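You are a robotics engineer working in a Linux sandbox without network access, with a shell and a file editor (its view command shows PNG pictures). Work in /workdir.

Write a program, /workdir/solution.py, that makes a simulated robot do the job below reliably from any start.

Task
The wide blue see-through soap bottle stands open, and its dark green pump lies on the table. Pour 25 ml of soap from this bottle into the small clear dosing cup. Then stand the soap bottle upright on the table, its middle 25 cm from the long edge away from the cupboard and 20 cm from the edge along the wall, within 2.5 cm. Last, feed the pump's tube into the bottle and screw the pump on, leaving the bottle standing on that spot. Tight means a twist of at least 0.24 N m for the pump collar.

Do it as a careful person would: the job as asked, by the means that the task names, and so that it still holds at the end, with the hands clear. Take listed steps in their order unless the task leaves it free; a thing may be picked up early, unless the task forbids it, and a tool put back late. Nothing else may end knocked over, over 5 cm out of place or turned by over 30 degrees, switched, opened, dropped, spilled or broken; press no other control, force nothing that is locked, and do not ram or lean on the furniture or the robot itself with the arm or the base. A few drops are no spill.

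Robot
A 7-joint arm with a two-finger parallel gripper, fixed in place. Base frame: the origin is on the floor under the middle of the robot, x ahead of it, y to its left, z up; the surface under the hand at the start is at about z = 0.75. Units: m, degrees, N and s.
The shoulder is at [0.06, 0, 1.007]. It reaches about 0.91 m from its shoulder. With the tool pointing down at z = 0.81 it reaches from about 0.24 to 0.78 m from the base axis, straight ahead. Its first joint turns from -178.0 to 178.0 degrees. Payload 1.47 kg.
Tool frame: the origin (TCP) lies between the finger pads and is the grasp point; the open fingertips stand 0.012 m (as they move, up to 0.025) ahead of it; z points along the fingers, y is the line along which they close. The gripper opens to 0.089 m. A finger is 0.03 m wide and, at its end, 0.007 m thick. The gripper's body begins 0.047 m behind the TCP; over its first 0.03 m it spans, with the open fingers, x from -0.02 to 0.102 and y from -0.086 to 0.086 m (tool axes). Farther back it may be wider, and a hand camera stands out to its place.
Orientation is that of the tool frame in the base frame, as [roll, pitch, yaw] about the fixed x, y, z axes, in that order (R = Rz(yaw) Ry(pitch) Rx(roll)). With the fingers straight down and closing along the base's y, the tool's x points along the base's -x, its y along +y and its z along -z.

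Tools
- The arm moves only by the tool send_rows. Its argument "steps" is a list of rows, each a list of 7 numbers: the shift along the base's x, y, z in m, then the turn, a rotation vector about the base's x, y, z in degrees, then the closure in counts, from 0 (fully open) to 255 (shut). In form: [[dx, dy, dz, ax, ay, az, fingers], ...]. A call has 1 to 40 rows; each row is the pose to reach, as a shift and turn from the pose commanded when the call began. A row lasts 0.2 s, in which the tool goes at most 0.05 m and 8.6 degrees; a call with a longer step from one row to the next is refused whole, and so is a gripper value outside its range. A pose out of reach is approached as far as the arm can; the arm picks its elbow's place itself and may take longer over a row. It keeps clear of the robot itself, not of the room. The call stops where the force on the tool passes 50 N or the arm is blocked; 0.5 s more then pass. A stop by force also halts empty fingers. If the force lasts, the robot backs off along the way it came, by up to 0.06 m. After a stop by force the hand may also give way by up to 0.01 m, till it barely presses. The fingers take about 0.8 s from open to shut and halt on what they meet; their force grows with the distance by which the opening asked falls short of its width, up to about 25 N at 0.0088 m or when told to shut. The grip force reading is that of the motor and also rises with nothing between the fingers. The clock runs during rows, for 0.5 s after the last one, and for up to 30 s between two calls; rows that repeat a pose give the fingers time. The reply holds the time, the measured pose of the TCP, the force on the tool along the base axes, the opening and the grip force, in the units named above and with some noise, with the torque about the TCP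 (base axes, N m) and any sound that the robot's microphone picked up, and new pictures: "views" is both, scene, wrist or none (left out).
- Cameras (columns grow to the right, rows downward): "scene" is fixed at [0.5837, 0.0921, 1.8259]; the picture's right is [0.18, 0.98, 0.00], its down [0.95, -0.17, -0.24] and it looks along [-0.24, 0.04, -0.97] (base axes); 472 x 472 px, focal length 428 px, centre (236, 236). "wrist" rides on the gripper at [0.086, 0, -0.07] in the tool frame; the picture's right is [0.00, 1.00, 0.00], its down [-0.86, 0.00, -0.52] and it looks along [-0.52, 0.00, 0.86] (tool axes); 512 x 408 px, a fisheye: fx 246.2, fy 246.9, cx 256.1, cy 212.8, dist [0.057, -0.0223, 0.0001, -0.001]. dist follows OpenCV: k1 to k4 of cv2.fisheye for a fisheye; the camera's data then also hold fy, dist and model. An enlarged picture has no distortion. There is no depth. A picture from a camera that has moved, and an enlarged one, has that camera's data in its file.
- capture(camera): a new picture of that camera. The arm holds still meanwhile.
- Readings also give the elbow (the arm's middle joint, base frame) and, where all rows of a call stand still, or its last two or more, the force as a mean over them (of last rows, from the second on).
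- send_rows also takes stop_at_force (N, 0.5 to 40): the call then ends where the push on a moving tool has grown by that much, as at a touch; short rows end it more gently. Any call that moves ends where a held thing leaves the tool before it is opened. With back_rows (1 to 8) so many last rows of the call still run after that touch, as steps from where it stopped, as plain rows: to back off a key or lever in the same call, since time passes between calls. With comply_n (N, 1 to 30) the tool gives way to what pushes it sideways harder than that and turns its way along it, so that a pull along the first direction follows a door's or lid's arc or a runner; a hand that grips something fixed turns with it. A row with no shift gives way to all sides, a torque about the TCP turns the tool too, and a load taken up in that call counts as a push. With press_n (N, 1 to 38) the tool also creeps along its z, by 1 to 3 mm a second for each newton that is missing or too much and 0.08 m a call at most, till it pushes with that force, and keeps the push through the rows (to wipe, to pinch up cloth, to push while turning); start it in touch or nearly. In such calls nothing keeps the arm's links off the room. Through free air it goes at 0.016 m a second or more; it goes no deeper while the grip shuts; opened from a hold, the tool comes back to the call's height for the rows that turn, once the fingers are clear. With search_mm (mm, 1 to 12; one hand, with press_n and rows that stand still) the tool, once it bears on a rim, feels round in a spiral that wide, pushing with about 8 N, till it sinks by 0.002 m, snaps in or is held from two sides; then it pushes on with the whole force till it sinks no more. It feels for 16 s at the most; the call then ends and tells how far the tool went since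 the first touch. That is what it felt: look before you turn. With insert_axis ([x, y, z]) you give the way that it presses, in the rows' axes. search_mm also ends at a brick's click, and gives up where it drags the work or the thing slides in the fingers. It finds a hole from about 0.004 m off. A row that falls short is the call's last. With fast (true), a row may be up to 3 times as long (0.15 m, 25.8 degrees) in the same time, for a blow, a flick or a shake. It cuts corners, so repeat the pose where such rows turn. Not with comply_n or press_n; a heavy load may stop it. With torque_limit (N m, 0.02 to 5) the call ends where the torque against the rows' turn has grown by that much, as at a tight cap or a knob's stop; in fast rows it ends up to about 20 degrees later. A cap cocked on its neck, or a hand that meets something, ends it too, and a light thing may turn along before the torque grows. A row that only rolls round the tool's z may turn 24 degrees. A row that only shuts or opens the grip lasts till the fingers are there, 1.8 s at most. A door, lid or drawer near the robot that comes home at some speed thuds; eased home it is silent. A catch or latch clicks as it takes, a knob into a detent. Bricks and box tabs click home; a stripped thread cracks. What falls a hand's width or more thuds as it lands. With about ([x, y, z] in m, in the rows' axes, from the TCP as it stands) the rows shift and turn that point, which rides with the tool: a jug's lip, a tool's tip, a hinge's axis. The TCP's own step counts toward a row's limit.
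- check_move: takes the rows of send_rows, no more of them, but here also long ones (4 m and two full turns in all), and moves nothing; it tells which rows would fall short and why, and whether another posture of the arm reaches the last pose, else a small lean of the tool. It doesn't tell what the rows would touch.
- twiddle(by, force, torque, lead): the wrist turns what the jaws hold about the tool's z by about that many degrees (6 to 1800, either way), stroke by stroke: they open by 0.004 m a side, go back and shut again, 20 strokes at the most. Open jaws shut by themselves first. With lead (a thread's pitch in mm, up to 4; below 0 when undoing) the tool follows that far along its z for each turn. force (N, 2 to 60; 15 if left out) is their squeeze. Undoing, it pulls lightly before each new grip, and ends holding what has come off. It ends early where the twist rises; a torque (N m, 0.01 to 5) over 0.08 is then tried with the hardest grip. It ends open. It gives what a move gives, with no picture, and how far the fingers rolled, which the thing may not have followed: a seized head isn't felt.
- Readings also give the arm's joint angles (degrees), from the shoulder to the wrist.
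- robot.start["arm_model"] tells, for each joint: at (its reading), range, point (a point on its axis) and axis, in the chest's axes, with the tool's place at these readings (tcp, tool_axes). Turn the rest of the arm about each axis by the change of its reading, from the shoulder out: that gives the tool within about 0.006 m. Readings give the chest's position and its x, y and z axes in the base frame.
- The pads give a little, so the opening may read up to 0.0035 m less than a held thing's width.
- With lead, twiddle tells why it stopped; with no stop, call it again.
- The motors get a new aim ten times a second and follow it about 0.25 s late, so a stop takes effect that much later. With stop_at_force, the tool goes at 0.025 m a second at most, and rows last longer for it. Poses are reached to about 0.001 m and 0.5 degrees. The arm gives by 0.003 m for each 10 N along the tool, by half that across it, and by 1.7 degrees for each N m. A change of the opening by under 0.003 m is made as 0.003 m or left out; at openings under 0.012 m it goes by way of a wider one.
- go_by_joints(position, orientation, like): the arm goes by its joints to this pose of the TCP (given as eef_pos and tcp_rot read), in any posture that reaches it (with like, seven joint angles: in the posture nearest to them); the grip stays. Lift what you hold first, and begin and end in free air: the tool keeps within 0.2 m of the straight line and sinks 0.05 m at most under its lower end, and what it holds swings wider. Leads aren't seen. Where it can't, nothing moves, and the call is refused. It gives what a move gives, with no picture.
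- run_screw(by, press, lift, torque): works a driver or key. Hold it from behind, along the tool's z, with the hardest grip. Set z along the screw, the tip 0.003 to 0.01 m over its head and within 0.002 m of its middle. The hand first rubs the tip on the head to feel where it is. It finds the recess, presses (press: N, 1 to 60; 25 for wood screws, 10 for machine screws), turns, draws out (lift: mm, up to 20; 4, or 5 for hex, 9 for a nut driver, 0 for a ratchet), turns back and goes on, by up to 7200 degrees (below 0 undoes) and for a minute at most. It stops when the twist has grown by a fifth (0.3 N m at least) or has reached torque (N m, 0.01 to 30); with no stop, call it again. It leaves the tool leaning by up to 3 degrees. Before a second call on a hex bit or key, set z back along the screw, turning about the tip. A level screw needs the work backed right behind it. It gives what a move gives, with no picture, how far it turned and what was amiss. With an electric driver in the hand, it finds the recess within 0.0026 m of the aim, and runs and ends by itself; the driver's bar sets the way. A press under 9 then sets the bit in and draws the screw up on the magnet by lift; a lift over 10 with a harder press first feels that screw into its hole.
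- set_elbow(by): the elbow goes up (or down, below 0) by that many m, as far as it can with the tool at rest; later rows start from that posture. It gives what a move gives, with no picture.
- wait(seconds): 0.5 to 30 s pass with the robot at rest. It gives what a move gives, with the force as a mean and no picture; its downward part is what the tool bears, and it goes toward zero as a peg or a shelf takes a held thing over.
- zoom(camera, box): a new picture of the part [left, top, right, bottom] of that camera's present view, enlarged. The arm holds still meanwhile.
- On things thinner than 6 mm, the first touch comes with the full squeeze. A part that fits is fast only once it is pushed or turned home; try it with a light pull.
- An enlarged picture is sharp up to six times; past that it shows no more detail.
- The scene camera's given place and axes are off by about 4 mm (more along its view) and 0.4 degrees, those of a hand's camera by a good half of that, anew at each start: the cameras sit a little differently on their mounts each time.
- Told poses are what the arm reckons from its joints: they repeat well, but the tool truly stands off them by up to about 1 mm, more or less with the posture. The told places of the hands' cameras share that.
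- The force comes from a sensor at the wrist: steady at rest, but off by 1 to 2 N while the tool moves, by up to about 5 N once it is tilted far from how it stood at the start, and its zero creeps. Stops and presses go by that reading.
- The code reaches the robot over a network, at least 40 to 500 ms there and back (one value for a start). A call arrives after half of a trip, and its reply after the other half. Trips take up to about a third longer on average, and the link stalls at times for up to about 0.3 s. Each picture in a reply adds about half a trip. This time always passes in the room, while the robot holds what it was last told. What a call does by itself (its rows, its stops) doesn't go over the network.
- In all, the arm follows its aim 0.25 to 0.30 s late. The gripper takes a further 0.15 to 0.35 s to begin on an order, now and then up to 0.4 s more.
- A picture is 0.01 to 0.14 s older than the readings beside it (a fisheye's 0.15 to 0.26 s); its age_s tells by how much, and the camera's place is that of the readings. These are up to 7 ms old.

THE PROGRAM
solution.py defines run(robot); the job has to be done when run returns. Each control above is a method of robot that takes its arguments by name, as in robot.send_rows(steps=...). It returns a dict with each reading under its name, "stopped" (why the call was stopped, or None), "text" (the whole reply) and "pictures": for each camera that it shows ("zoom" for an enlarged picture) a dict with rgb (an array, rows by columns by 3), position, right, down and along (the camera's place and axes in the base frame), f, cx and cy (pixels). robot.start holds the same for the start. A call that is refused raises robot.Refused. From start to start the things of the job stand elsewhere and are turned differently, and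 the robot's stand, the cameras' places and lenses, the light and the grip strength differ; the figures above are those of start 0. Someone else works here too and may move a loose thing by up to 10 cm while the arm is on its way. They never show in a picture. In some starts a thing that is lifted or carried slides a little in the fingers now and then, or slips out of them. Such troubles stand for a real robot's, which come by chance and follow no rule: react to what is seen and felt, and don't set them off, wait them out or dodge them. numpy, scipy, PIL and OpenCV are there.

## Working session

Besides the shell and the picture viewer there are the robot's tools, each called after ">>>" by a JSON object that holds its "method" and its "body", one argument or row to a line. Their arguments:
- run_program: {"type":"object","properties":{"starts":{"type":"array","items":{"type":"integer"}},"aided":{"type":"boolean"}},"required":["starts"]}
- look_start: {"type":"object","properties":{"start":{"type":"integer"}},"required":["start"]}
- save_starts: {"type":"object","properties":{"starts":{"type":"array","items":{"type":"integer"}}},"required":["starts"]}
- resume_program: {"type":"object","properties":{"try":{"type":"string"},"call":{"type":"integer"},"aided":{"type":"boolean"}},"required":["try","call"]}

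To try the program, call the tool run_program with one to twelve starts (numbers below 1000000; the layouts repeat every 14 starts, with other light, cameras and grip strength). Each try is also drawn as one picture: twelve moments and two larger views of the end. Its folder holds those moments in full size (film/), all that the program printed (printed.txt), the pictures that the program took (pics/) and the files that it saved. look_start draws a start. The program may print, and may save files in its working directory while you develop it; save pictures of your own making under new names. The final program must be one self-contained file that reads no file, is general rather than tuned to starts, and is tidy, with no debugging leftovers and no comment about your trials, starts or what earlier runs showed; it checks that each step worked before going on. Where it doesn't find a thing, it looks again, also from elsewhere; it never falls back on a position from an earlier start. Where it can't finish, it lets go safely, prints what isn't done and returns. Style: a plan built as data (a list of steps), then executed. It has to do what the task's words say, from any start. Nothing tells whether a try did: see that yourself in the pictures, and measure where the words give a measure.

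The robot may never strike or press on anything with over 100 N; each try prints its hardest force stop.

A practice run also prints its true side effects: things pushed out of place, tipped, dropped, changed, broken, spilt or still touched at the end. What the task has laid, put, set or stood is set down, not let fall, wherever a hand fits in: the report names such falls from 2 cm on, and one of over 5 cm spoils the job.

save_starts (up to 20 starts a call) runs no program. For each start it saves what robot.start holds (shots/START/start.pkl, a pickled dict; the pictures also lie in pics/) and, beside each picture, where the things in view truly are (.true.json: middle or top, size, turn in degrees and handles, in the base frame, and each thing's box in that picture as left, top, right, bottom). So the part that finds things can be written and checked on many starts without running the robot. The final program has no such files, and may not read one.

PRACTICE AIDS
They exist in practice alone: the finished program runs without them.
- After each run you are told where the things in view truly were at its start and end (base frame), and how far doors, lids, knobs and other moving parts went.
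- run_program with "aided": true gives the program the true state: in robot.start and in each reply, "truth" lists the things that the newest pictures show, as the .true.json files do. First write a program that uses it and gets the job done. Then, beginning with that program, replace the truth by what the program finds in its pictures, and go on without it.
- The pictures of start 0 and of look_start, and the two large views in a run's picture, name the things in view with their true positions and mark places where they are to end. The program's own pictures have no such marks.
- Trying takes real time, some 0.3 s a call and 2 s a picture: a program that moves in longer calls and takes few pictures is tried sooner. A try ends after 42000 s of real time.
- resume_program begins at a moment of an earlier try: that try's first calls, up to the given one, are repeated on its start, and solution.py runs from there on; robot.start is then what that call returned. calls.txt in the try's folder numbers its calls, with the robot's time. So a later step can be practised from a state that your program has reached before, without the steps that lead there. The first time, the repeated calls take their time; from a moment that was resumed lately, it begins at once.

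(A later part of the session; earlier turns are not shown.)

View /workdir/dev/m138.png

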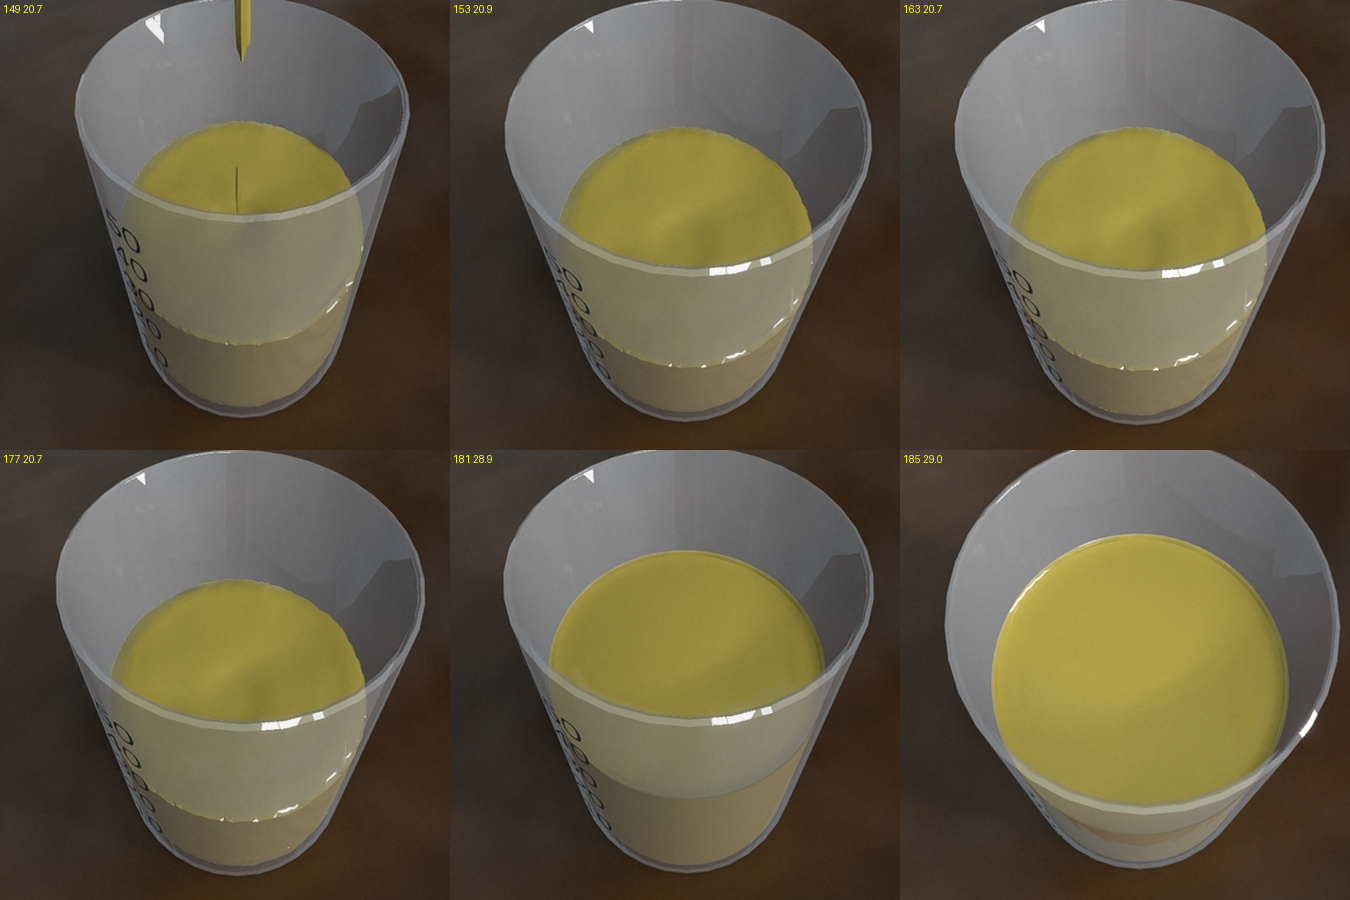

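```bash
cd /workdir; ls dev/src; wc -l dev/src/* solution.py; cmp solution.py dev/final_082.py && echo same; ls | head -30; df -h /workdir | tail -1
```

```text
a_head.py
b_plan.py
c_arm.py
d1_fit.py
d2_survey.py
d3_things.py
e1_hand.py
e2_job.py
f_plan.py
    90 dev/src/a_head.py
   185 dev/src/b_plan.py
   166 dev/src/c_arm.py
   107 dev/src/d1_fit.py
    80 dev/src/d2_survey.py
   155 dev/src/d3_things.py
   226 dev/src/e1_hand.py
   336 dev/src/e2_job.py
    66 dev/src/f_plan.py
  1411 solution.py
  2822 total
same
dev
pics
runs
shots
solution.py
start0
/dev/vda        252G  4.7G   77G   6% /
```

```bash
cd /workdir; cat dev/src/e2_job*
```

```text
# ---------------------------------------------------------------- the job

DOSE, FIRST_DROPS = 25.0, 0.8   # ml
SPOT = (0.25, 0.20)             # from the table's near edge and from its edge at the wall
TIGHT = 0.26                    # N m that the collar has to withstand
PRESS = 18                      # N that hold the bottle to the table while the collar is turned
JERKS = (23, np.repeat(range(9, 118, 9), 3))        # ways to twist harder: the press, and the hand's angle in each row
SPIN = (36, range(23, 116, 23))
STEADY = (36, range(8, 121, 8))
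TUGS = [JERKS, SPIN, SPIN, JERKS, SPIN, SPIN, SPIN]
FEED_HEIGHTS = (0.138, 0.10, 0.055, 0.031, HEAD.RESTING)        # of the pump's base over the mouth
TRICKLE = 0.45                  # degrees from one look to the next while the soap runs
AFTERFLOW = (0.0, 1.5), (1.0, 3.6)      # ml a second in the stream, and the ml that follow when the bottle is tipped back
DIP = np.array([1, 2, 3, 3, 3, 3, 3, 3, 3, 2, 1, 0]) / 3        # a short dip of the bottle, row by row


class Job(Worker):
    """The steps of the job, and how far it has come."""

    def __init__(self, robot):
        super().__init__(robot)
        self.spot = None
        self.dose, self.dry_tilt = 0.0, 77.0
        self.camera_checked = self.fed = self.screwed = self.tight = False
        self.seat = None                        # how high the pump was seen to sit over the mouth
        self.turned = 0.0                       # how far its collar has been turned
        self.tugs = 0                           # how many of the tugs it has had

    @property
    def dosed(self):
        return self.dose > DOSE - 2

    @property
    def jammed(self):
        """Whether the collar has become stiff while the pump still sits high."""
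        return self.screwed and self.seat is not None and self.seat > HEAD.RESTING - (0.0022 if self.turned < 360 else 0.001)

    def on_spot(self, within):
        return BOTTLE in self.places and np.linalg.norm(self.places[BOTTLE].base[:2] - self.spot) < within

    def free_hand(self, by_touch=False):
        if self.held:
            done_with = self.held is BOTTLE and self.dosed
            self.set_down(BOTTLE.resting(self.spot) if done_with else self.first_places[self.held], by_touch)

    def look_over_table(self):
        self.free_hand()
        self.survey_table()

    def check_camera(self):
        """Sees the cup from three sides: what does not agree is the error in the camera's told place."""
        sides, rows, seen = [], [], []
        for _ in range(3):
            sides.append(self.look_at(self.places[CUP].base + 0.024 * UP, 0.26, sides))
            seen.append(self.confirm(CUP).base - TABLE_Z * UP)
            rows.append(np.hstack([np.eye(3)[:, :2], self.arm.pose.R]))
        solution, squares = np.linalg.lstsq(np.vstack(rows), np.ravel(seen), rcond=None)[:2]
        if squares[0] > 0.004 ** 2:
            raise Trouble("the views of the cup do not agree")
        self.arm.camera_error += solution[2:]
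        self.note(CUP, CUP.resting(solution[:2]))
        self.camera_checked = True

    def measure_spot(self):
        def spot(edges):
            return np.linalg.solve([normal for normal, _ in edges], [offset for _, offset in edges] - np.array(SPOT))

        picture = Edges(self.look_out(*LOOKOUTS[0]))
        edges, scores = zip(*(picture.table_edge(edge, spot(self.edges)) for edge in self.edges))
        if min(scores) < 0.4:
            self.survey = self.edges = None
            raise Trouble("the table's edges do not show clearly")
        self.edges, self.spot = edges, spot(edges)

    def take_bottle(self):
        self.free_hand()
        self.take(BOTTLE)

    def pouring(self, azimuth, tilt):
        """The pose in which the tilted bottle's lip is over the cup, and its foot clear of the table."""
        ahead, cos, sin = heading(azimuth), math.cos(math.radians(tilt)), math.sin(math.radians(tilt))
        height = max(0.076, 0.035 + 0.134 * cos + 0.0225 * sin) + 0.002 * max(0, 60 - tilt)
        cup = self.places[CUP].base
        easier = 0.008 * max(0, 70 - tilt) * (0.5 * heading(bearing(cup)) - cup)     # toward the middle of the arm's reach
        lip = on_table(cup + 0.002 * ahead + easier, height)
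        return self.holding(lip + 0.01 * (sin * UP - cos * ahead), cos * UP + sin * ahead, hand_axes(azimuth, BOTTLE.PITCH + tilt))

    def read_cup(self, confirm=True):
        """Reads how much soap shows in the cup; returns the time of that reading."""
        view = self.arm.close_up(CUP.balls(self.places[CUP]))
        self.dose = CUP.content(self.confirm(CUP, Edges(view)) if confirm else self.places[CUP], view)
        return self.arm.reply["t"]

    def tip(self, azimuth, by, shares):
        """Tips the hand by these shares of an angle, a row for each, and keeps the lip over the cup."""
        if self.tilt + by > 106:
            raise Trouble("no soap comes")
        here, aim = self.arm.pose, self.pouring(azimuth, self.tilt + by)
        R = turn(heading(azimuth + 90), by) @ here.R
        stopped = self.arm.follow(between(here, Pose(aim.p + (aim.R - R) @ self.grip.base, R), shares))
        if stopped:
            raise Trouble(f"the hand did not tip: {stopped}")

    def tip_till_soap_comes(self, azimuth):
        while self.dose < FIRST_DROPS:
            self.check_firm_grip()
            self.tip(azimuth, 1.3, np.linspace(0.2, 1, 5))
            self.arm.rest(0.5)
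            self.read_cup()
        self.dry_tilt = self.tilt - 4

    def trickle(self, azimuth):
        """Keeps a thin stream going, and ends it when the soap in the cup and what will still follow make up the dose."""
        time, rate = self.read_cup(confirm=False), 0.0
        poured = self.dose
        while (lack := DOSE - poured - np.interp(rate, *AFTERFLOW)) > 2.2:
            self.tip(azimuth, TRICKLE, np.ones(1))
            before, then = self.dose, time
            time = self.read_cup(confirm=False)
            rate = (rate + (self.dose - before) / (time - then)) / 2
            poured = max(self.dose, poured + 1.4)       # the level shows late while the soap only drips
        delay = round(max(lack, 0) / max(rate, 1.5) / ROW_TIME)
        self.tip(azimuth, -10, np.r_[np.zeros(delay), 1, 2, 3] / 3)
        self.arm.rest(3.0)
        self.read_cup()

    def top_up(self, azimuth):
        """Adds what is lacking by short dips, each a little deeper, and reads the cup only when nothing runs."""
        resting, deepest = self.tilt, self.dry_tilt + 4
        while self.dose < DOSE - 1:
            self.check_firm_grip()
            if abs(self.tilt - resting) > 2.5:          # the bottle has slid; less than that is the look's own scatter
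                resting = self.tilt
            self.tip(azimuth, deepest - resting, DIP)
            self.arm.rest(3.0)
            self.read_cup()
            deepest += TRICKLE

    def pour(self):
        azimuth = self.reach({a: [self.pouring(a, tilt) for tilt in (40, 55, 70, 85, 100)] for a in range(-180, 180, 15)},
                             ignore=CUP, mind_load=True)
        for tilt in (55, 70, self.dry_tilt):
            self.confirm(CUP)
            self.check_firm_grip()
            self.way_out.insert(0, self.arm.pose)
            self.arm.move(self.pouring(azimuth, tilt), 0.015)
        self.read_cup()
        if self.dose < FIRST_DROPS:
            self.tip_till_soap_comes(azimuth)
            self.trickle(azimuth)
        self.top_up(azimuth)
        self.arm.move(self.way_out.pop(0), 0.015)
        self.arm.rest(2.0)
        self.read_cup()
        if not self.dosed:
            raise Trouble(f"only {self.dose:.1f} ml are in the cup")

    def stand_bottle(self):
        self.set_down(BOTTLE.resting(self.spot))

    def feeding(self, azimuth, height):
        """The pose in which the pump's base is so high over the mouth, its tube in the mouth's middle."""
        R = self.holding(0, -UP, hand_axes(azimuth, 38) @ turn(UP, 180)).R
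        bend = np.interp(height, *PUMP.JOINTS.T) * self.grip.side
        return Pose(on_table(self.places[BOTTLE].base, BOTTLE.base_height + height) - R @ (self.grip.base + bend), R)

    def feed_tube(self):
        azimuth = self.reach({a: [shifted(self.feeding(a, 0.15), -0.08 * heading(a)), *(self.feeding(a, h) for h in FEED_HEIGHTS)]
                              for a in range(-180, 180, 15)}, ignore=BOTTLE)
        self.way_out = [self.arm.pose]
        for _ in range(2):
            self.check_firm_grip()
            self.locate_bottle()
            self.arm.move(self.feeding(azimuth, FEED_HEIGHTS[0]), 0.015)
        try:
            self.lower_pump(azimuth)
        except Trouble:
            if self.still_held():
                raise
            print("the pump slipped out of the fingers over the bottle")
        self.let_go(PUMP.opening)
        self.fed, self.seat, self.turned = True, None, 0.0
        self.note_head(HEAD.RESTING)
        back = shifted(self.arm.pose, -0.06 * self.arm.pose.R[:, 2])
        self.way_out = [back, shifted(back, 0.1 * UP)]

    def lower_pump(self, azimuth):
        """Lowers the tube into the bottle in stages, and then the collar onto the neck."""
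        for height in FEED_HEIGHTS[1:-1]:
            self.way_out.insert(0, self.arm.pose)
            self.check_firm_grip()
            goal = self.feeding(azimuth, height)
            self.arm.line(goal, 0.01, stop_at_force=3.5)
            if self.arm.pose.p[2] > goal.p[2] + 0.006:
                raise Trouble("the tube caught on the bottle's mouth")
        self.way_out.insert(0, self.arm.pose)
        goal = self.feeding(azimuth, HEAD.RESTING)
        if self.lower(goal) > 0.007:
            self.feel_for_neck()
            if self.lower(Pose(np.r_[self.arm.pose.p[:2], goal.p[2]], goal.R)) > 0.007:
                raise Trouble("the collar does not go over the bottle's neck")

    def feel_for_neck(self):
        """Taps the collar on the neck's rim, in a widening spiral, till it sinks."""
        rim, lift = self.arm.pose.p[2], 0.005 * UP
        self.arm.nudge([-lift / 2])
        for step in np.diff([0.0006 * math.sqrt(i) * heading(137.5 * i) for i in range(30)], axis=0):
            if self.arm.pose.p[2] < rim - 0.0014:
                return
            self.arm.nudge([lift, lift + step, lift + step, step, step])

    def locate_bottle(self):
        """Confirms the bottle's place, and makes it exact by knowing that it stands on the table."""
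        edges = Edges(self.arm.close_up(BOTTLE.balls(self.places[BOTTLE])))
        standing = BOTTLE.resting(self.confirm(BOTTLE, edges).base)
        self.note(BOTTLE, edges.find(BOTTLE, standing, BOTTLE.PLAY_ON_TABLE)[0])

    def note_head(self, height):
        """Notes the pump's head so high over the bottle's mouth."""
        side = self.places[HEAD].side if HEAD in self.places else heading(0)
        self.note(HEAD, Lie(self.places[BOTTLE].base + height * UP, -UP, side))

    def find_bottle(self):
        self.find(BOTTLE)
        if self.fed:
            self.note_head(HEAD.RESTING)
            self.seat = None

    def inspect(self):
        """Looks from the side where the bottle stands and how high the pump sits on it."""
        self.look_at(self.places[HEAD].base, 0.25, pitch=145)
        head = self.sight(HEAD, self.places[HEAD])
        if head is None:
            self.confirm(BOTTLE)
            self.note_head(HEAD.RESTING)
            head = self.sight(HEAD, self.places[HEAD])
        if head is None:
            self.fed = self.screwed = self.tight = False
            self.forget(HEAD)
            self.miss(PUMP, self.places[BOTTLE].base)
            raise Trouble("the pump is not on the bottle")
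        self.note_closed_bottle(head._replace(side=self.places[HEAD].side))     # the nozzle shows well only from above
        self.seat = head.base[2] - self.places[BOTTLE].base[2]

    def grip_collar(self, sweep):
        """Takes the collar from above, with the nozzle between the fingers and room to turn clockwise."""
        def path(lean):
            head = self.places[HEAD]
            azimuth, at = bearing(head.side) + lean, on_table(head.base, BOTTLE.base_height + 0.014)
            turning = [Pose(at, hand_axes(azimuth - a, 90)) for a in range(0, sweep + 1, 30)]
            return [shifted(turning[0], 0.08 * UP), *turning]

        seat, self.seat = self.seat, None           # after any trouble here the pump is looked at anew
        self.arm.open_to(PUMP.opening)
        for _ in range(3):
            lean = self.reach({lean: path(lean) for lean in (0, 180)}, ignore=HEAD)
            expected, head = self.places[HEAD], self.sight(HEAD, self.places[HEAD])
            if head is None:
                raise Trouble("the pump's head is not where it was")
            self.note_closed_bottle(head)
            if angle_between(head.side, expected.side) < 15:
                break
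        above, at = path(lean)[:2]
        self.arm.move(above)
        self.way_out = [above]
        if self.arm.line(at, 0.01, stop_at_force=5):
            raise Trouble("the fingers met something on their way to the collar")
        self.arm.shut()
        if abs(self.arm.opening - PUMP.width) > 0.003:
            self.arm.open_to(PUMP.opening)
            raise Trouble("the fingers did not shut on the collar")
        self.seat = seat
        return self.arm.pose

    def note_closed_bottle(self, head):
        self.note(HEAD, head)
        self.note(BOTTLE, BOTTLE.resting(head.base))

    def release_collar(self, gripped):
        """Takes the load off, lets go, and notes where the hand has taken the pump since the pose `gripped`."""
        self.arm.follow([self.arm.pose] * 10, press_n=1)
        head = in_room(in_tool(self.places[HEAD], gripped), self.arm.pose)
        self.arm.open_to(PUMP.opening)
        self.note_closed_bottle(Lie(np.r_[head.base[:2], self.places[HEAD].base[2]], -UP, heading(bearing(head.side))))
        self.way_out = [shifted(self.arm.pose, 0.08 * UP)]

    def twist(self, press, angles, **options):
        """Presses the collar down, which holds the bottle to the table, and turns it clockwise through the angles."""
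        self.arm.follow([self.arm.pose] * 12, press_n=PRESS)
        pose = self.arm.pose
        return self.arm.follow([Pose(pose.p, turn(UP, -a) @ pose.R) for a in angles], press_n=press, **options)

    def screw_pump(self):
        gripped = self.grip_collar(150)
        stopped = self.twist(PRESS, range(10, 151, 10), torque_limit=0.09)
        self.turned += angle_between(gripped.R[:, 0], self.arm.pose.R[:, 0])
        self.release_collar(gripped)
        if stopped or self.turned > 900:
            self.screwed, self.tight, self.seat, self.tugs = True, False, None, 0

    def ease_collar(self):
        """Turns a collar that has jammed before it is down back again."""
        self.screwed = False
        gripped = self.grip_collar(0)
        self.twist(PRESS, range(-10, -61, -10))
        self.turned -= 60
        self.release_collar(gripped)

    def tighten(self):
        """Tugs at the collar briskly: the table's drag on the bottle's foot draws it tight."""
        gripped = self.grip_collar(120)
        self.twist(*TUGS[self.tugs], torque_limit=2 * TIGHT)
        self.release_collar(gripped)
        self.tugs += 1

    def try_collar(self):
        """Feels whether the collar withstands the twist that counts as tight; if not, it gets the last tugs again."""
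        gripped = self.grip_collar(120)
        self.tight = "torque" in (self.twist(*STEADY, torque_limit=TIGHT) or "")
        self.release_collar(gripped)
        self.seat = None
        if not self.tight:
            self.tugs -= 2
            raise Trouble("the twist did not rise far enough")

    def shift_to_spot(self):
        """Moves the closed bottle by its collar, just clear of the table, back onto its spot."""
        gripped = self.grip_collar(0)
        there = shifted(gripped, np.r_[self.spot - self.places[BOTTLE].base[:2], 0.003])
        self.arm.line(shifted(gripped, 0.003 * UP))
        self.arm.line(there, 0.01, stop_at_force=5)
        self.arm.line(shifted(self.arm.pose, -0.003 * UP))
        self.release_collar(gripped)
        self.seat = None
```

```bash
cd /workdir; cat dev/src/d3_things.py; cat dev/src/f_plan.py; cat dev/t7.py dev/t8.py dev/x20.py dev/mk.sh
```

```text
# ---------------------------------------------------------------- the things of the job

def ring(radius, height):
    return [(*(radius * heading(a)[:2]), height) for a in range(0, 360, 45)]


def marks(inside, outside):
    """Weighted points, from millimetres, that lie in a thing on the table or just outside it."""
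    return np.array([(*np.divide(point, 1000), sign / len(points))
                     for points, sign in ((inside, 1), (outside, -1)) for point in points])


class Thing:
    """A turned thing: `shape` to know it by, `girth` as balls (place on its axis, radius) that cover it."""

    headings = [0]
    base_height, slope = 0.0, 90.0                              # how it rests on the table
    play = (0.015, 0.015, 0.004, 0, 0, 0, 0)                    # how far a guess of its place may be off
    FINE_PLAY = (0.005, 0.0005, 0.005, 0.3, 10, 0.3, 0)         # between the fingers, after a first fit
    good_fit = 0.38

    def settled(self, lie):
        return lie

    def outline(self, lie, eye):
        return self.shape.outline(lie.base, lie.axis, eye)

    def balls(self, lie):
        return np.array([(*(lie.base + along * lie.axis), radius) for along, radius in self.girth])

    def is_loose(self, grip):
        """Whether it lies in the fingers so far from how it should that it has to be taken anew."""
        lie = self.resting((0, 0))
        best = in_tool(lie, self.grasp(lie, min(self.grasps, key=self.grasps.get)))
        return np.linalg.norm(grip.base - best.base) > self.loose_at[0] or angle_between(grip.axis, best.axis) > self.loose_at[1]

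    def resting(self, xy, angle=0):
        side = heading(angle - 90)
        return Lie(on_table(xy, self.base_height), turn(side, self.slope) @ heading(angle), side)


class Cup(Thing):
    """Measured from its foot."""

    name = "dosing cup"
    shape = Shape([[(1, 18.3), (47, 24.15)]], rings=[(48, 24.45), (1, 18.05)], spacing=2.0)
    girth = [(0.012, 0.022), (0.036, 0.028)]
    marks = marks(ring(11, 5) + ring(17, 45), ring(36, 5) + ring(36, 45) + ring(12, 110))
    play, good_fit = (0.015, 0.015, 0.013, 0, 0, 0, 0), 0.32
    # What it holds when the soap, which climbs the wall a little, shows up to these heights.
    LEVELS, MILLILITRES = [0.001, 0.0092, 0.0172, 0.0244, 0.0313, 0.0376, 0.048], [0, 7.0, 16.2, 25.3, 34.9, 44.3, 61.4]

    def content(self, lie, view):
        """Millilitres of soap, by how high its yellow stands on the far wall."""
        height, angle = np.meshgrid(np.arange(0, 0.046, 0.0001), np.radians(np.r_[-50:-12, 13:51]), indexing="ij")
        away = unit((lie.base - view.position) * [1, 1, 0])
        out = np.cos(angle)[..., None] * away + np.sin(angle)[..., None] * np.cross(UP, away)
        wall = lie.base + height[..., None] * UP + (0.01765 + 0.127 * height)[..., None] * out
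        red, green, blue = np.moveaxis(np.log(view.sample(view.rgb, view.pixels(wall), 0.0) + 4), -1, 0)
        yellow = np.median(green - blue - 1.1 * (red - green), axis=1)
        wet = np.nonzero(yellow > np.median(yellow[-40:]) + 0.16)[0]
        return float(np.interp(height[wet[-1], 0] + 0.00018, self.LEVELS, self.MILLILITRES)) if len(wet) else 0.0


class Bottle(Thing):
    """Measured from its mouth, with its axis pointing out of it."""

    name = "soap bottle"
    shape = Shape([[(-133.8, 0), (-133.8, 29.1), (-127.8, 32.55), (-43, 32.55),
                    (-37, 31.9), (-30.8, 29.4), (-24.9, 24.6), (-20.7, 17.4)],
                   [(-44, 31.45), (-43, 31.45), (-37.3, 30.8), (-31.4, 28.4), (-25.8, 23.9), (-21.8, 17.1)]],
                  rings=[(0, 11.3), (0, 9.1)] * 2)
    girth = [(-0.108, 0.04), (-0.075, 0.036), (-0.048, 0.035), (-0.01, 0.016)]
    marks = marks(ring(20, 50) + ring(22, 90) + ring(5, 120), ring(50, 50) + ring(48, 90) + ring(40, 120))
    base_height = 0.134
    good_fit = 0.3
    PLAY_ON_TABLE = (0.005, 0.005, 0, 0, 0, 0, 0)
    width, opening = 0.062, WIDEST
    play_in_hand, loose_at = (0.035, 0.004, 0.035, 2, 25, 2, 0), (0.018, 20)
    PITCH = 35
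    grasps = dict.fromkeys(range(-180, 180, 15), 0)             # azimuth: handicap

    def grasp(self, lie, azimuth):
        R = hand_axes(azimuth, self.PITCH)
        return Pose(lie.base - 0.056 * UP - 0.004 * R[:, 2], R)

    def way_in(self, grasp):
        back = -heading(bearing(grasp.R[:, 2]))
        return [shifted(grasp, by) for by in (0.085 * back + 0.09 * UP, 0.085 * back + 0.02 * UP, 0.04 * back, 0)]


class Pump(Thing):
    """Measured from the top of its collar toward the tip of its tube, which bends to its `side`."""

    name = "pump"
    STEM = [[(-32.9, 7.6), (-22.5, 7.6)], [(-18.5, 4.75), (-16.8, 4.75)], [(-15, 3.8), (-9, 3.8)]]
    shape = Shape(STEM + [[(-7.4, 4), (-7.4, 8.25), (-2, 8.25)], [(1, 11), (1, 13.5), (21.6, 13.5), (21.6, 6)],
                          [(24, 5.5), (31.8, 5.5)], [(31.8, 5.5), (35.4, 3.6)], [(35.4, 3.6), (42.6, 3.6)], [(42.6, 3.6), (46.1, 2.2)]],
                  bands=[(21.6, 13.5), (1, 13.5), (-7.4, 8.25), (-21.5, 7.6), (-32.9, 7.6)], spacing=1.5)
    JOINTS = np.array([(46, 0), (81, 0), (106, 1.1), (125.9, 4.2)]) / 1000      # of the tube, along and across
    TUBE = [Shape([[(0, 2.12), (35, 2.12)]]), Shape([[(0, 2.12), (25, 2.12)]]),
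            Shape([[(0, 2.12), (20.1, 2.12)]], bands=[(20.1, 2.12)] * 5)]
    girth = [(-0.026, 0.02), (0.012, 0.018), (0.045, 0.012), (0.07, 0.012), (0.095, 0.012), (0.118, 0.012)]
    marks = marks([(s, 0, 13) for s in (-28, -5, 5, 15, 30)] + [(10, -8, 13), (10, 8, 13)]
                  + [(s, 0, 22) for s in range(45, 120, 18)],
                  [(s, w, 13) for s in (-10, 15, 45, 75, 105) for w in (-25, 25)] + [(-55, 0, 13)])
    headings = range(0, 360, 5)
    base_height, slope = 0.013, 6.6
    width, opening = 0.0274, 0.05
    play = (0.015, 0.015, 0.005, 5, 5, 10, 180)
    play_in_hand, loose_at = (0.014, 0.004, 0.014, 4, 20, 4, 0), (0.01, 20)
    grasps = {45: 0, 55: 3, 75: 12, 95: 12, 115: 12}            # pitch: handicap

    def settled(self, lie):
        level = unit(np.cross(UP, lie.axis))
        return lie._replace(side=math.copysign(1, level @ lie.side) * level)

    def outline(self, lie, eye):
        joints = [lie.base + along * lie.axis + across * lie.side for along, across in self.JOINTS]
        tube = [shape.outline(a, unit(b - a), eye) for shape, a, b in zip(self.TUBE, joints, joints[1:])]
        return joined(super().outline(lie, eye), *tube)

    def grasp(self, lie, pitch):
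        return Pose(on_table(lie.base + 0.004 * lie.axis, 0.0295), hand_axes(bearing(lie.axis), pitch))

    def way_in(self, grasp):
        return [shifted(grasp, -back * grasp.R[:, 2]) for back in (0.14, 0.05, 0.02, 0)]


class PumpHead(Thing):
    """What shows of the pump when it sits on the bottle; its nozzle points to its `side`."""

    name = "pump's head"
    shape = Shape([[(-40, 6), (-38.5, 8.7), (-36, 9.4), (-33.5, 8.4)], [(1, 13.5), (21.6, 13.5)]] + Pump.STEM,
                  bands=[(21.6, 13.5), (1, 13.5)], spacing=1.5)
    NOZZLE = Shape([[(10, 7.0), (15, 5.4)], [(15, 5.4), (21, 4.1)], [(21, 4.1), (35, 2.9)]], spacing=1.5)
    TOP = np.array([(-9.4, 0), (-6, 7.2), (0, 9.4), (15, 5.4), (35, 2.9), (36, 0)]) / 1000     # half widths along the nozzle
    girth = [(-0.03, 0.038), (0.012, 0.018)]
    play, good_fit = (0.012, 0.012, 0.008, 0, 0, 0, 180), 0.42
    RESTING = 0.007                                             # its base over the bottle's mouth before it is screwed down

    def outline(self, lie, eye):
        """Its outline, but for the parts that lie behind its cap and nozzle."""
        cap = np.atleast_2d(lie.base - 0.036 * lie.axis)
        points, across, shows = super().outline(lie, eye)
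        below, side = points - cap[:, None], np.atleast_2d(lie.side)[:, None]
        passing = below + (eye - points) * below[..., 2:] / (points - eye)[..., 2:]      # where each ray is level with the cap
        along, aside = (passing * side).sum(axis=-1), np.cross(side, passing)[..., 2]
        hidden = (below[..., 2] < -0.004) & (np.abs(aside) < np.interp(along, *self.TOP.T))
        return joined((points, across, shows & ~hidden), self.NOZZLE.outline(cap, unit(lie.side + 0.18 * lie.axis), eye))


CUP, BOTTLE, PUMP, HEAD = Cup(), Bottle(), Pump(), PumpHead()


# ---------------------------------------------------------------- the plan

Step = namedtuple("Step", "title act due tries")

# The first step that is due is done next, so a step is done again if its result is lost.
PLAN = [
    Step("set down what has slid in the fingers", Job.free_hand, lambda job: job.loose, 8),
    Step("look over the table", Job.look_over_table, lambda job: job.survey is None, 8),
    Step("find the dosing cup", lambda job: job.find(CUP), lambda job: not job.dosed and CUP not in job.places, 6),
    Step("check the hand's camera", Job.check_camera, lambda job: not job.camera_checked, 4),
    Step("measure out the bottle's spot", Job.measure_spot, lambda job: job.spot is None, 3),
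    Step("find the soap bottle", Job.find_bottle, lambda job: job.held is not BOTTLE and BOTTLE not in job.places, 8),
    Step("pick up the bottle", Job.take_bottle,
         lambda job: job.held is not BOTTLE and not job.fed and not (job.dosed and job.on_spot(0.012)), 8),
    Step("pour the dose into the cup", Job.pour, lambda job: not job.dosed, 6),
    Step("stand the bottle on its spot", Job.stand_bottle, lambda job: job.held is BOTTLE, 6),
    Step("find the pump", lambda job: job.find(PUMP), lambda job: not job.fed and job.held is None and PUMP not in job.places, 8),
    Step("pick up the pump", lambda job: job.take(PUMP), lambda job: not job.fed and job.held is None, 8),
    Step("feed the tube into the bottle", Job.feed_tube, lambda job: not job.fed, 8),
    Step("see how the pump sits", Job.inspect, lambda job: job.seat is None, 28),
    Step("ease the jammed collar", Job.ease_collar, lambda job: job.jammed, 3),
    Step("screw the pump down", Job.screw_pump, lambda job: not job.screwed, 14),
    Step("shift the closed bottle back onto its spot", Job.shift_to_spot, lambda job: not job.on_spot(0.008), 14),
    Step("tighten the collar", Job.tighten, lambda job: job.tugs < len(TUGS), 18),
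    Step("feel whether the collar is tight", Job.try_collar, lambda job: not job.tight, 4),
]


def attempt(job, title, act, refusal):
    """Does a step and backs out of it; returns whether it worked."""
    try:
        act(job)
        job.withdraw()
        return True
    except (Trouble, refusal) as trouble:
        print(f"{title}: {trouble}")
        job.recover()
        return False


def give_up(job, title, refusal):
    """Sets down what is in the hand, and tells which parts of the job are left."""
    for by_touch in (False, True):
        attempt(job, "let go", lambda job: job.free_hand(by_touch), refusal)
    if job.held:
        print(f"There is no safe way to set the {job.held.name} down; the hand keeps hold of it.")
    parts = {"pouring the dose": job.dosed, "standing the bottle on its spot": job.on_spot(0.02),
             "feeding the tube in": job.fed, "screwing the pump on tight": job.tight and not job.jammed}
    print(f"Could not {title}. Not done:", "; ".join(part for part, done in parts.items() if not done) or "the last check")


def run(robot):
    job, tries, failed_sides = Job(robot), Counter(), defaultdict(list)
    while step := next((step for step in PLAN if step.due(job)), None):
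        tries[step.title] += 1
        job.shunned = failed_sides[step.title]
        if tries[step.title] > step.tries:
            return give_up(job, step.title, robot.Refused)
        if not attempt(job, step.title, step.act, robot.Refused):
            job.shunned.append(job.side)
    if job.dose > DOSE + 3:
        print(f"Not done: the dose is too large, at {job.dose:.1f} ml. The bottle stands closed on its spot.")
    else:
        print(f"Done, with {job.dose:.1f} ml in the cup.")
"""Offline: the levels read in a try's close-ups of the cup.  t7.py RUN x y"""
import sys, glob, json, importlib.util, numpy as np
from PIL import Image
spec = importlib.util.spec_from_file_location('s', '/workdir/dev/final_077.py'); s = importlib.util.module_from_spec(spec); spec.loader.exec_module(s)
def series(run, x, y):
    calls = [l.split() for l in open(f'/workdir/runs/{run}/calls.txt') if l[0].isdigit()]; times = {int(c[0]): float(c[1]) for c in calls}; kind = {int(c[0]): c[3] for c in calls}
    lie = s.CUP.resting(np.array([x, y])); out = []
    for f in sorted(glob.glob(f'/workdir/runs/{run}/pics/*_zoom.json')):
        n = int(f.split('/')[-1].split('_')[0]); d = json.load(open(f)); d['rgb'] = np.array(Image.open(f[:-4] + 'png').convert('RGB')); v = s.View(d)
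        px = v.pixels(lie.base + 0.024 * s.UP)
        if np.linalg.norm(px - v.size / 2) > 0.13 * v.size[0] or np.linalg.norm(v.position - lie.base) > 0.2: continue
        fit, sc = s.Edges(v).find(s.CUP, lie, s.CUP.play)
        if sc > 0.3: out.append((n, times[n], s.CUP.content(fit, v), v.axes[2][2]))
    return out
if __name__ == '__main__':
    for n, t, d, a in series(sys.argv[1], float(sys.argv[2]), float(sys.argv[3])): print(f"{n}:{t}:{d:.1f}", end='  ')
import sys; sys.path.insert(0, '/workdir/dev'); import t7
from multiprocessing import Pool
CUPS = {0: (0.328, -0.102), 1: (0.381, 0.006), 2: (0.529, 0.003), 3: (0.481, 0.243), 4: (0.416, -0.035), 5: (0.467, -0.096), 6: (0.506, 0.082), 7: (0.469, 0.05), 8: (0.268, 0.007), 9: (0.755, 0.079), 10: (0.395, 0.117), 11: (0.288, -0.186), 12: (0.678, -0.079), 13: (0.519, 0.0)}
def one(run):
    rows = t7.series(run, *CUPS[int(run.split('start')[1]) % 14]); rows = [r for r in rows if r[2] > 0.5]; out = ''
    for i, r in enumerate(rows): out += (' |' if i and abs(r[3] - rows[i - 1][3]) > 0.1 else '') + f" {r[2]:.1f}"
    return run + out
if __name__ == '__main__':
    import glob
    for line in Pool(2).map(one, [d.split('/')[-1] for d in sorted(glob.glob(f'/workdir/runs/{sys.argv[1]}_start*'))]): print(line)
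def experiment(job):
    arm = job.arm; DEBUG['fits'] = 0
    job.set_down(job.first_places[BOTTLE]); job.withdraw()
    sides = []
    for pitch in (68, 90, 50):
        try:
            sides.append(job.look_at(job.places[CUP].base + 0.024 * UP, 0.2, sides, pitch)); job.read_cup(); print('seen', pitch, round(job.dose, 1))
        except Trouble as t: print(t)
    base = job.places[CUP].base
    arm.open_to(0.07)
    def cup_path(a):
        g = Pose(base + 0.042 * UP, hand_axes(a, 35)); mid = 0.7 * base + 0.3 * on_table(0.5 * heading(bearing(base))) + 0.15 * UP
        return [shifted(g, 0.12 * UP), shifted(g, 0.05 * UP), g, shifted(g, 0.1 * UP)] + [Pose(mid, hand_axes(a, p)) for p in (60, 85, 110, 135, 155)]
    a = job.reach({a: cup_path(a) for a in range(-180, 180, 15)}, ignore=CUP); P = cup_path(a)
    arm.line(P[1]); arm.line(P[2]); arm.open_to(0.040); say('cup gripped')
    for p in P[3:]: arm.line(p, 0.015)
    arm.rest(20); v = arm.picture(); cv2.imwrite('tipped.png', v.rgb[..., ::-1].astype(np.uint8))
AFTERFLOW = (0.0, 1.5), (1.0 + DEBUG['short'], 3.6 + DEBUG['short'])
_top = Job.top_up
def top_up(job, azimuth):
    print(f'first {job.dose:.1f} dry {job.dry_tilt:.1f} tilt {job.tilt:.1f}'); _top(job, azimuth)
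Job.top_up = top_up
#!/bin/bash
# dev/mk.sh "DEBUG dict" [experiment file] ; dev/mk.sh final
cd /workdir; cat dev/src/[a-f]*_*.py > solution.py
[ "$1" = final ] && exit
{ echo; echo "DEBUG = $1"; cat dev/xdebug.py $2; } >> solution.py
```

```bash
cd /workdir; ls runs | tail -40
```

```text
073_start111
075_start111
076_start111
077_start117
077_start118
077_start119
077_start120
077_start121
077_start122
077_start123
077_start124
077_start125
077_start126
077_start127
077_start128
079_start120
080_start116
080_start118
080_start120
080_start123
080_start124
080_start128
081_start117
081_start120
081_start121
081_start123
081_start125
081_start126
082_start129
082_start130
082_start131
082_start132
082_start133
082_start134
082_start135
082_start136
082_start137
082_start138
082_start139
082_start140
```

```bash
cd /workdir; timeout 550 python3 dev/t8.py 082
```

```text
082_start129 2.0 2.0 1.9 5.3 6.7 9.4 11.2 12.2 16.2 18.7 22.2 | 26.2 | 26.7
082_start130 3.4 4.1 5.2 6.2 7.3 10.2 11.9 14.6 17.2 19.1 22.1 | 26.2 | 26.5
082_start131 5.4 6.5 7.7 7.8 12.0 14.7 15.0 18.8 20.7 | 26.0 | 26.2
082_start132 4.3 5.4 7.1 9.3 12.0 13.3 16.9 19.2 | 24.3 | 24.4
082_start133 6.2 6.7 9.3 10.9 13.3 15.3 18.1 21.1 | 24.9 | 25.1
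082_start134 5.3 6.5 9.0 10.8 13.0 15.5 18.1 20.7 | 24.9 | 25.1
082_start135 2.2 2.2 3.6 5.5 7.8 10.0 13.1 16.2 19.0 | 25.0 | 25.0
082_start136 3.6 3.7 3.7 4.9 6.6 10.3 13.0 16.1 17.8 21.0 | 24.9 | 25.1
082_start137 4.7 5.7 6.9 9.0 10.7 13.0 15.0 17.8 19.7 | 26.2 | 26.4
082_start138 1.9 7.1 8.8 11.7 14.6 17.7 20.7 | 20.9 20.7 20.7 20.6 20.6 20.7 28.9 | 29.0
082_start139 7.8 9.3 11.7 14.9 17.3 19.3 | 26.2 | 26.4
082_start140 5.8 7.3 9.0 11.8 14.2 16.6 19.3 | 25.8 | 26.0
```

View /workdir/dev/m138.png

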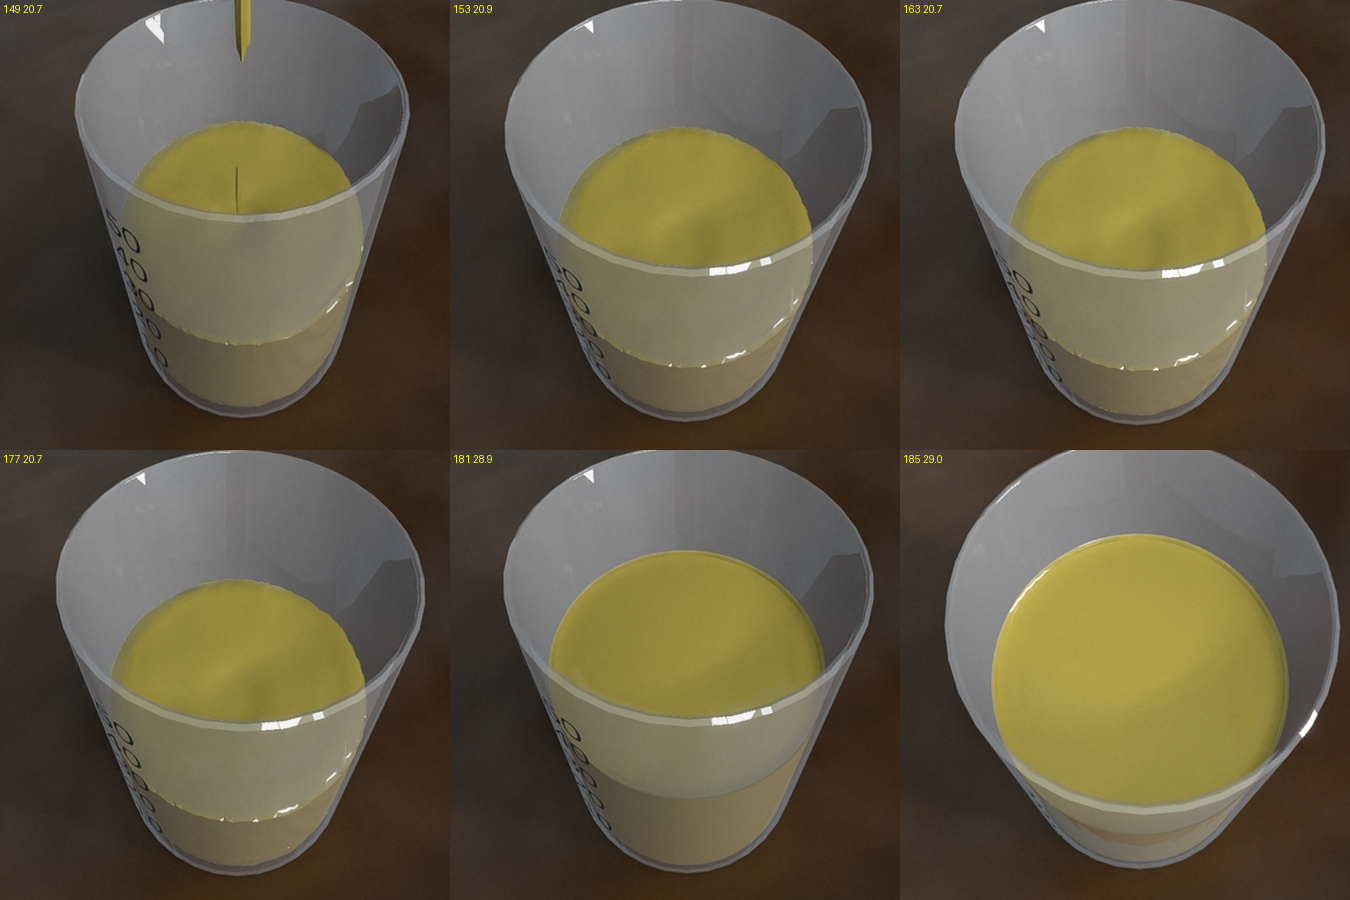

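```bash
cd /workdir; (timeout 570 python3 dev/t8.py 077; timeout 200 python3 dev/t8.py 080) 2>&1
```

```text
077_start117 5.3 6.4 8.8 10.2 13.1 16.2 18.7 21.1 | 25.4
077_start118 5.5 5.7 7.9 9.5 11.8 13.4 16.3 18.8 | 23.5
077_start119 1.4 1.4 3.7 5.7 7.1 13.3 16.4 20.6 | 24.3
077_start120 3.1 3.1 3.9 5.2 7.6 9.3 11.7 14.9 17.2 19.5 | 22.5 22.2 | 22.2 | 21.9 22.1 22.0 22.0 21.9 21.9 21.9 21.9 21.7 21.7 21.7 21.6 21.6 20.9 21.0 26.7 29.4 | 31.1
077_start121 4.3 4.3 5.4 7.3 8.7 10.0 11.9 14.6 17.4 19.6 | 24.4
077_start122 4.7 5.1 6.2 7.4 8.9 11.2 12.8 15.7 17.6 20.7 | 24.6
077_start123 5.1 5.4 8.4 9.3 11.0 13.2 15.4 17.2 19.6 | 22.4 | 22.5 | 22.4 | 22.1 22.1 22.1 22.1 22.1 22.1 22.1 22.1 22.1 22.2 22.4 22.7 23.0 23.9 23.9 | 24.5
077_start124 5.4 4.0 7.6 10.2 12.3 14.0 15.5 17.2 19.7 | 22.4 | 22.5 | 22.4 | 22.2 22.4 22.2 22.2 22.2 22.2 22.2 22.2 22.2 22.5 22.6 23.0 23.4 23.9 24.0 | 24.6
077_start125 4.9 4.8 6.1 8.0 10.7 13.4 16.3 19.0 | 24.1
077_start126 3.1 4.7 5.4 5.4 8.5 9.6 12.4 14.8 17.9 20.9 | 23.8
077_start127 5.0 5.5 7.4 8.9 11.6 13.5 16.1 19.1 | 24.9
077_start128 4.3 5.4 5.5 8.4 11.1 13.9 16.2 19.1 22.4 | 26.5
080_start116 3.1 3.1 4.2 5.3 7.7 9.7 12.8 15.5 18.4 | 22.1 23.3 | 23.4
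080_start118 5.5 6.8 8.9 10.5 13.4 15.3 | 20.3 22.9 26.0 | 26.1
080_start120 6.4 6.9 8.7 10.4 12.7 14.8 17.8 | 20.5 21.4 22.4 24.4 | 24.8
080_start123 3.3 3.2 3.2 6.4 9.2 11.6 14.6 16.4 | 17.9 17.9 17.8 23.3 | 23.4
080_start124 6.3 7.3 9.0 12.0 14.6 16.1 18.6 | 22.1 23.1 | 23.3
080_start128 3.2 3.2 4.3 7.6 10.5 14.6 17.7 | 21.7 22.7 24.3 | 24.4
```

```bash
cd /workdir; timeout 300 python3 dev/t8.py 081; timeout 100 python3 dev/t8.py 079; ls runs | wc -l; ls runs | sed 's/_start.*//' | uniq -c | tr '\n' ' '
```

```text
081_start117 4.2 5.0 7.2 8.6 10.2 12.3 14.9 17.8 | 20.6 21.1 21.4 22.1 22.7 24.0 | 24.3
081_start120 4.5 4.5 6.6 9.2 10.5 13.3 15.9 17.7 | 18.8 19.0 18.8 18.8 19.0 24.1 | 24.4
081_start121 3.2 4.2 4.3 6.0 7.4 9.6 11.9 14.2 15.9 18.8 | 23.8 23.9 24.4 | 24.5
081_start123 4.2 4.2 5.2 6.1 10.1 12.7 16.1 17.6 | 23.4 24.0 | 24.1
081_start125 3.7 3.8 4.8 6.6 9.3 12.0 14.9 18.1 | 23.4 23.5 23.8 24.3 | 24.4
081_start126 3.4 3.3 2.9 5.3 6.5 8.9 10.5 11.9 14.8 17.9 | 23.3 23.5 24.0 | 24.1
205
      1 002       1 003       1 004       1 005       1 006       1 007       1 008       1 009       1 010       1 011       1 012       2 013      12 014       1 015       1 018       9 019       1 020       1 021       1 022       8 023       1 024       6 025       2 026       1 027       1 028       1 029       1 030       1 031       1 032       1 033       1 034       1 035       1 036       1 037       1 038       7 039       1 040       1 041       7 042       2 043       1 044       1 045       1 046       1 047       1 048       1 049       2 050       2 051       2 052       2 053       1 054       1 055       1 056       8 057       6 058       1 059      10 060       8 061       1 062       1 063       1 064       1 065       1 066       1 067       1 068       6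 069       6 070       4 071       6 072       1 073       1 075       1 076      12 077       1 079       6 080       6 081      12 082 multiprocessing.pool.RemoteTraceback: 
"""
Traceback (most recent call last):
  File "/workdir/dev/t8.py", line 5, in one
    rows = t7.series(run, *CUPS[int(run.split('start')[1]) % 14]); rows = [r for r in rows if r[2] > 0.5]; out = ''
  File "/workdir/dev/t7.py", line 13, in series
    if sc > 0.3: out.append((n, times[n], s.CUP.content(fit, v), v.axes[2][2]))
                                ~~~~~^^^
KeyError: 239
"""

The above exception was the direct cause of the following exception:

Traceback (most recent call last):
  File "/workdir/dev/t8.py", line 10, in <module>
    for line in Pool(2).map(one, [d.split('/')[-1] for d in sorted(glob.glob(f'/workdir/runs/{sys.argv[1]}_start*'))]): print(line)
                ~~~~~~~~~~~^^^^^^^^^^^^^^^^^^^^^^^^^^^^^^^^^^^^^^^^^^^^^^^^^^^^^^^^^^^^^^^^^^^^^^^^^^^^^^^^^^^^^^^^^^^
KeyError: 239
```

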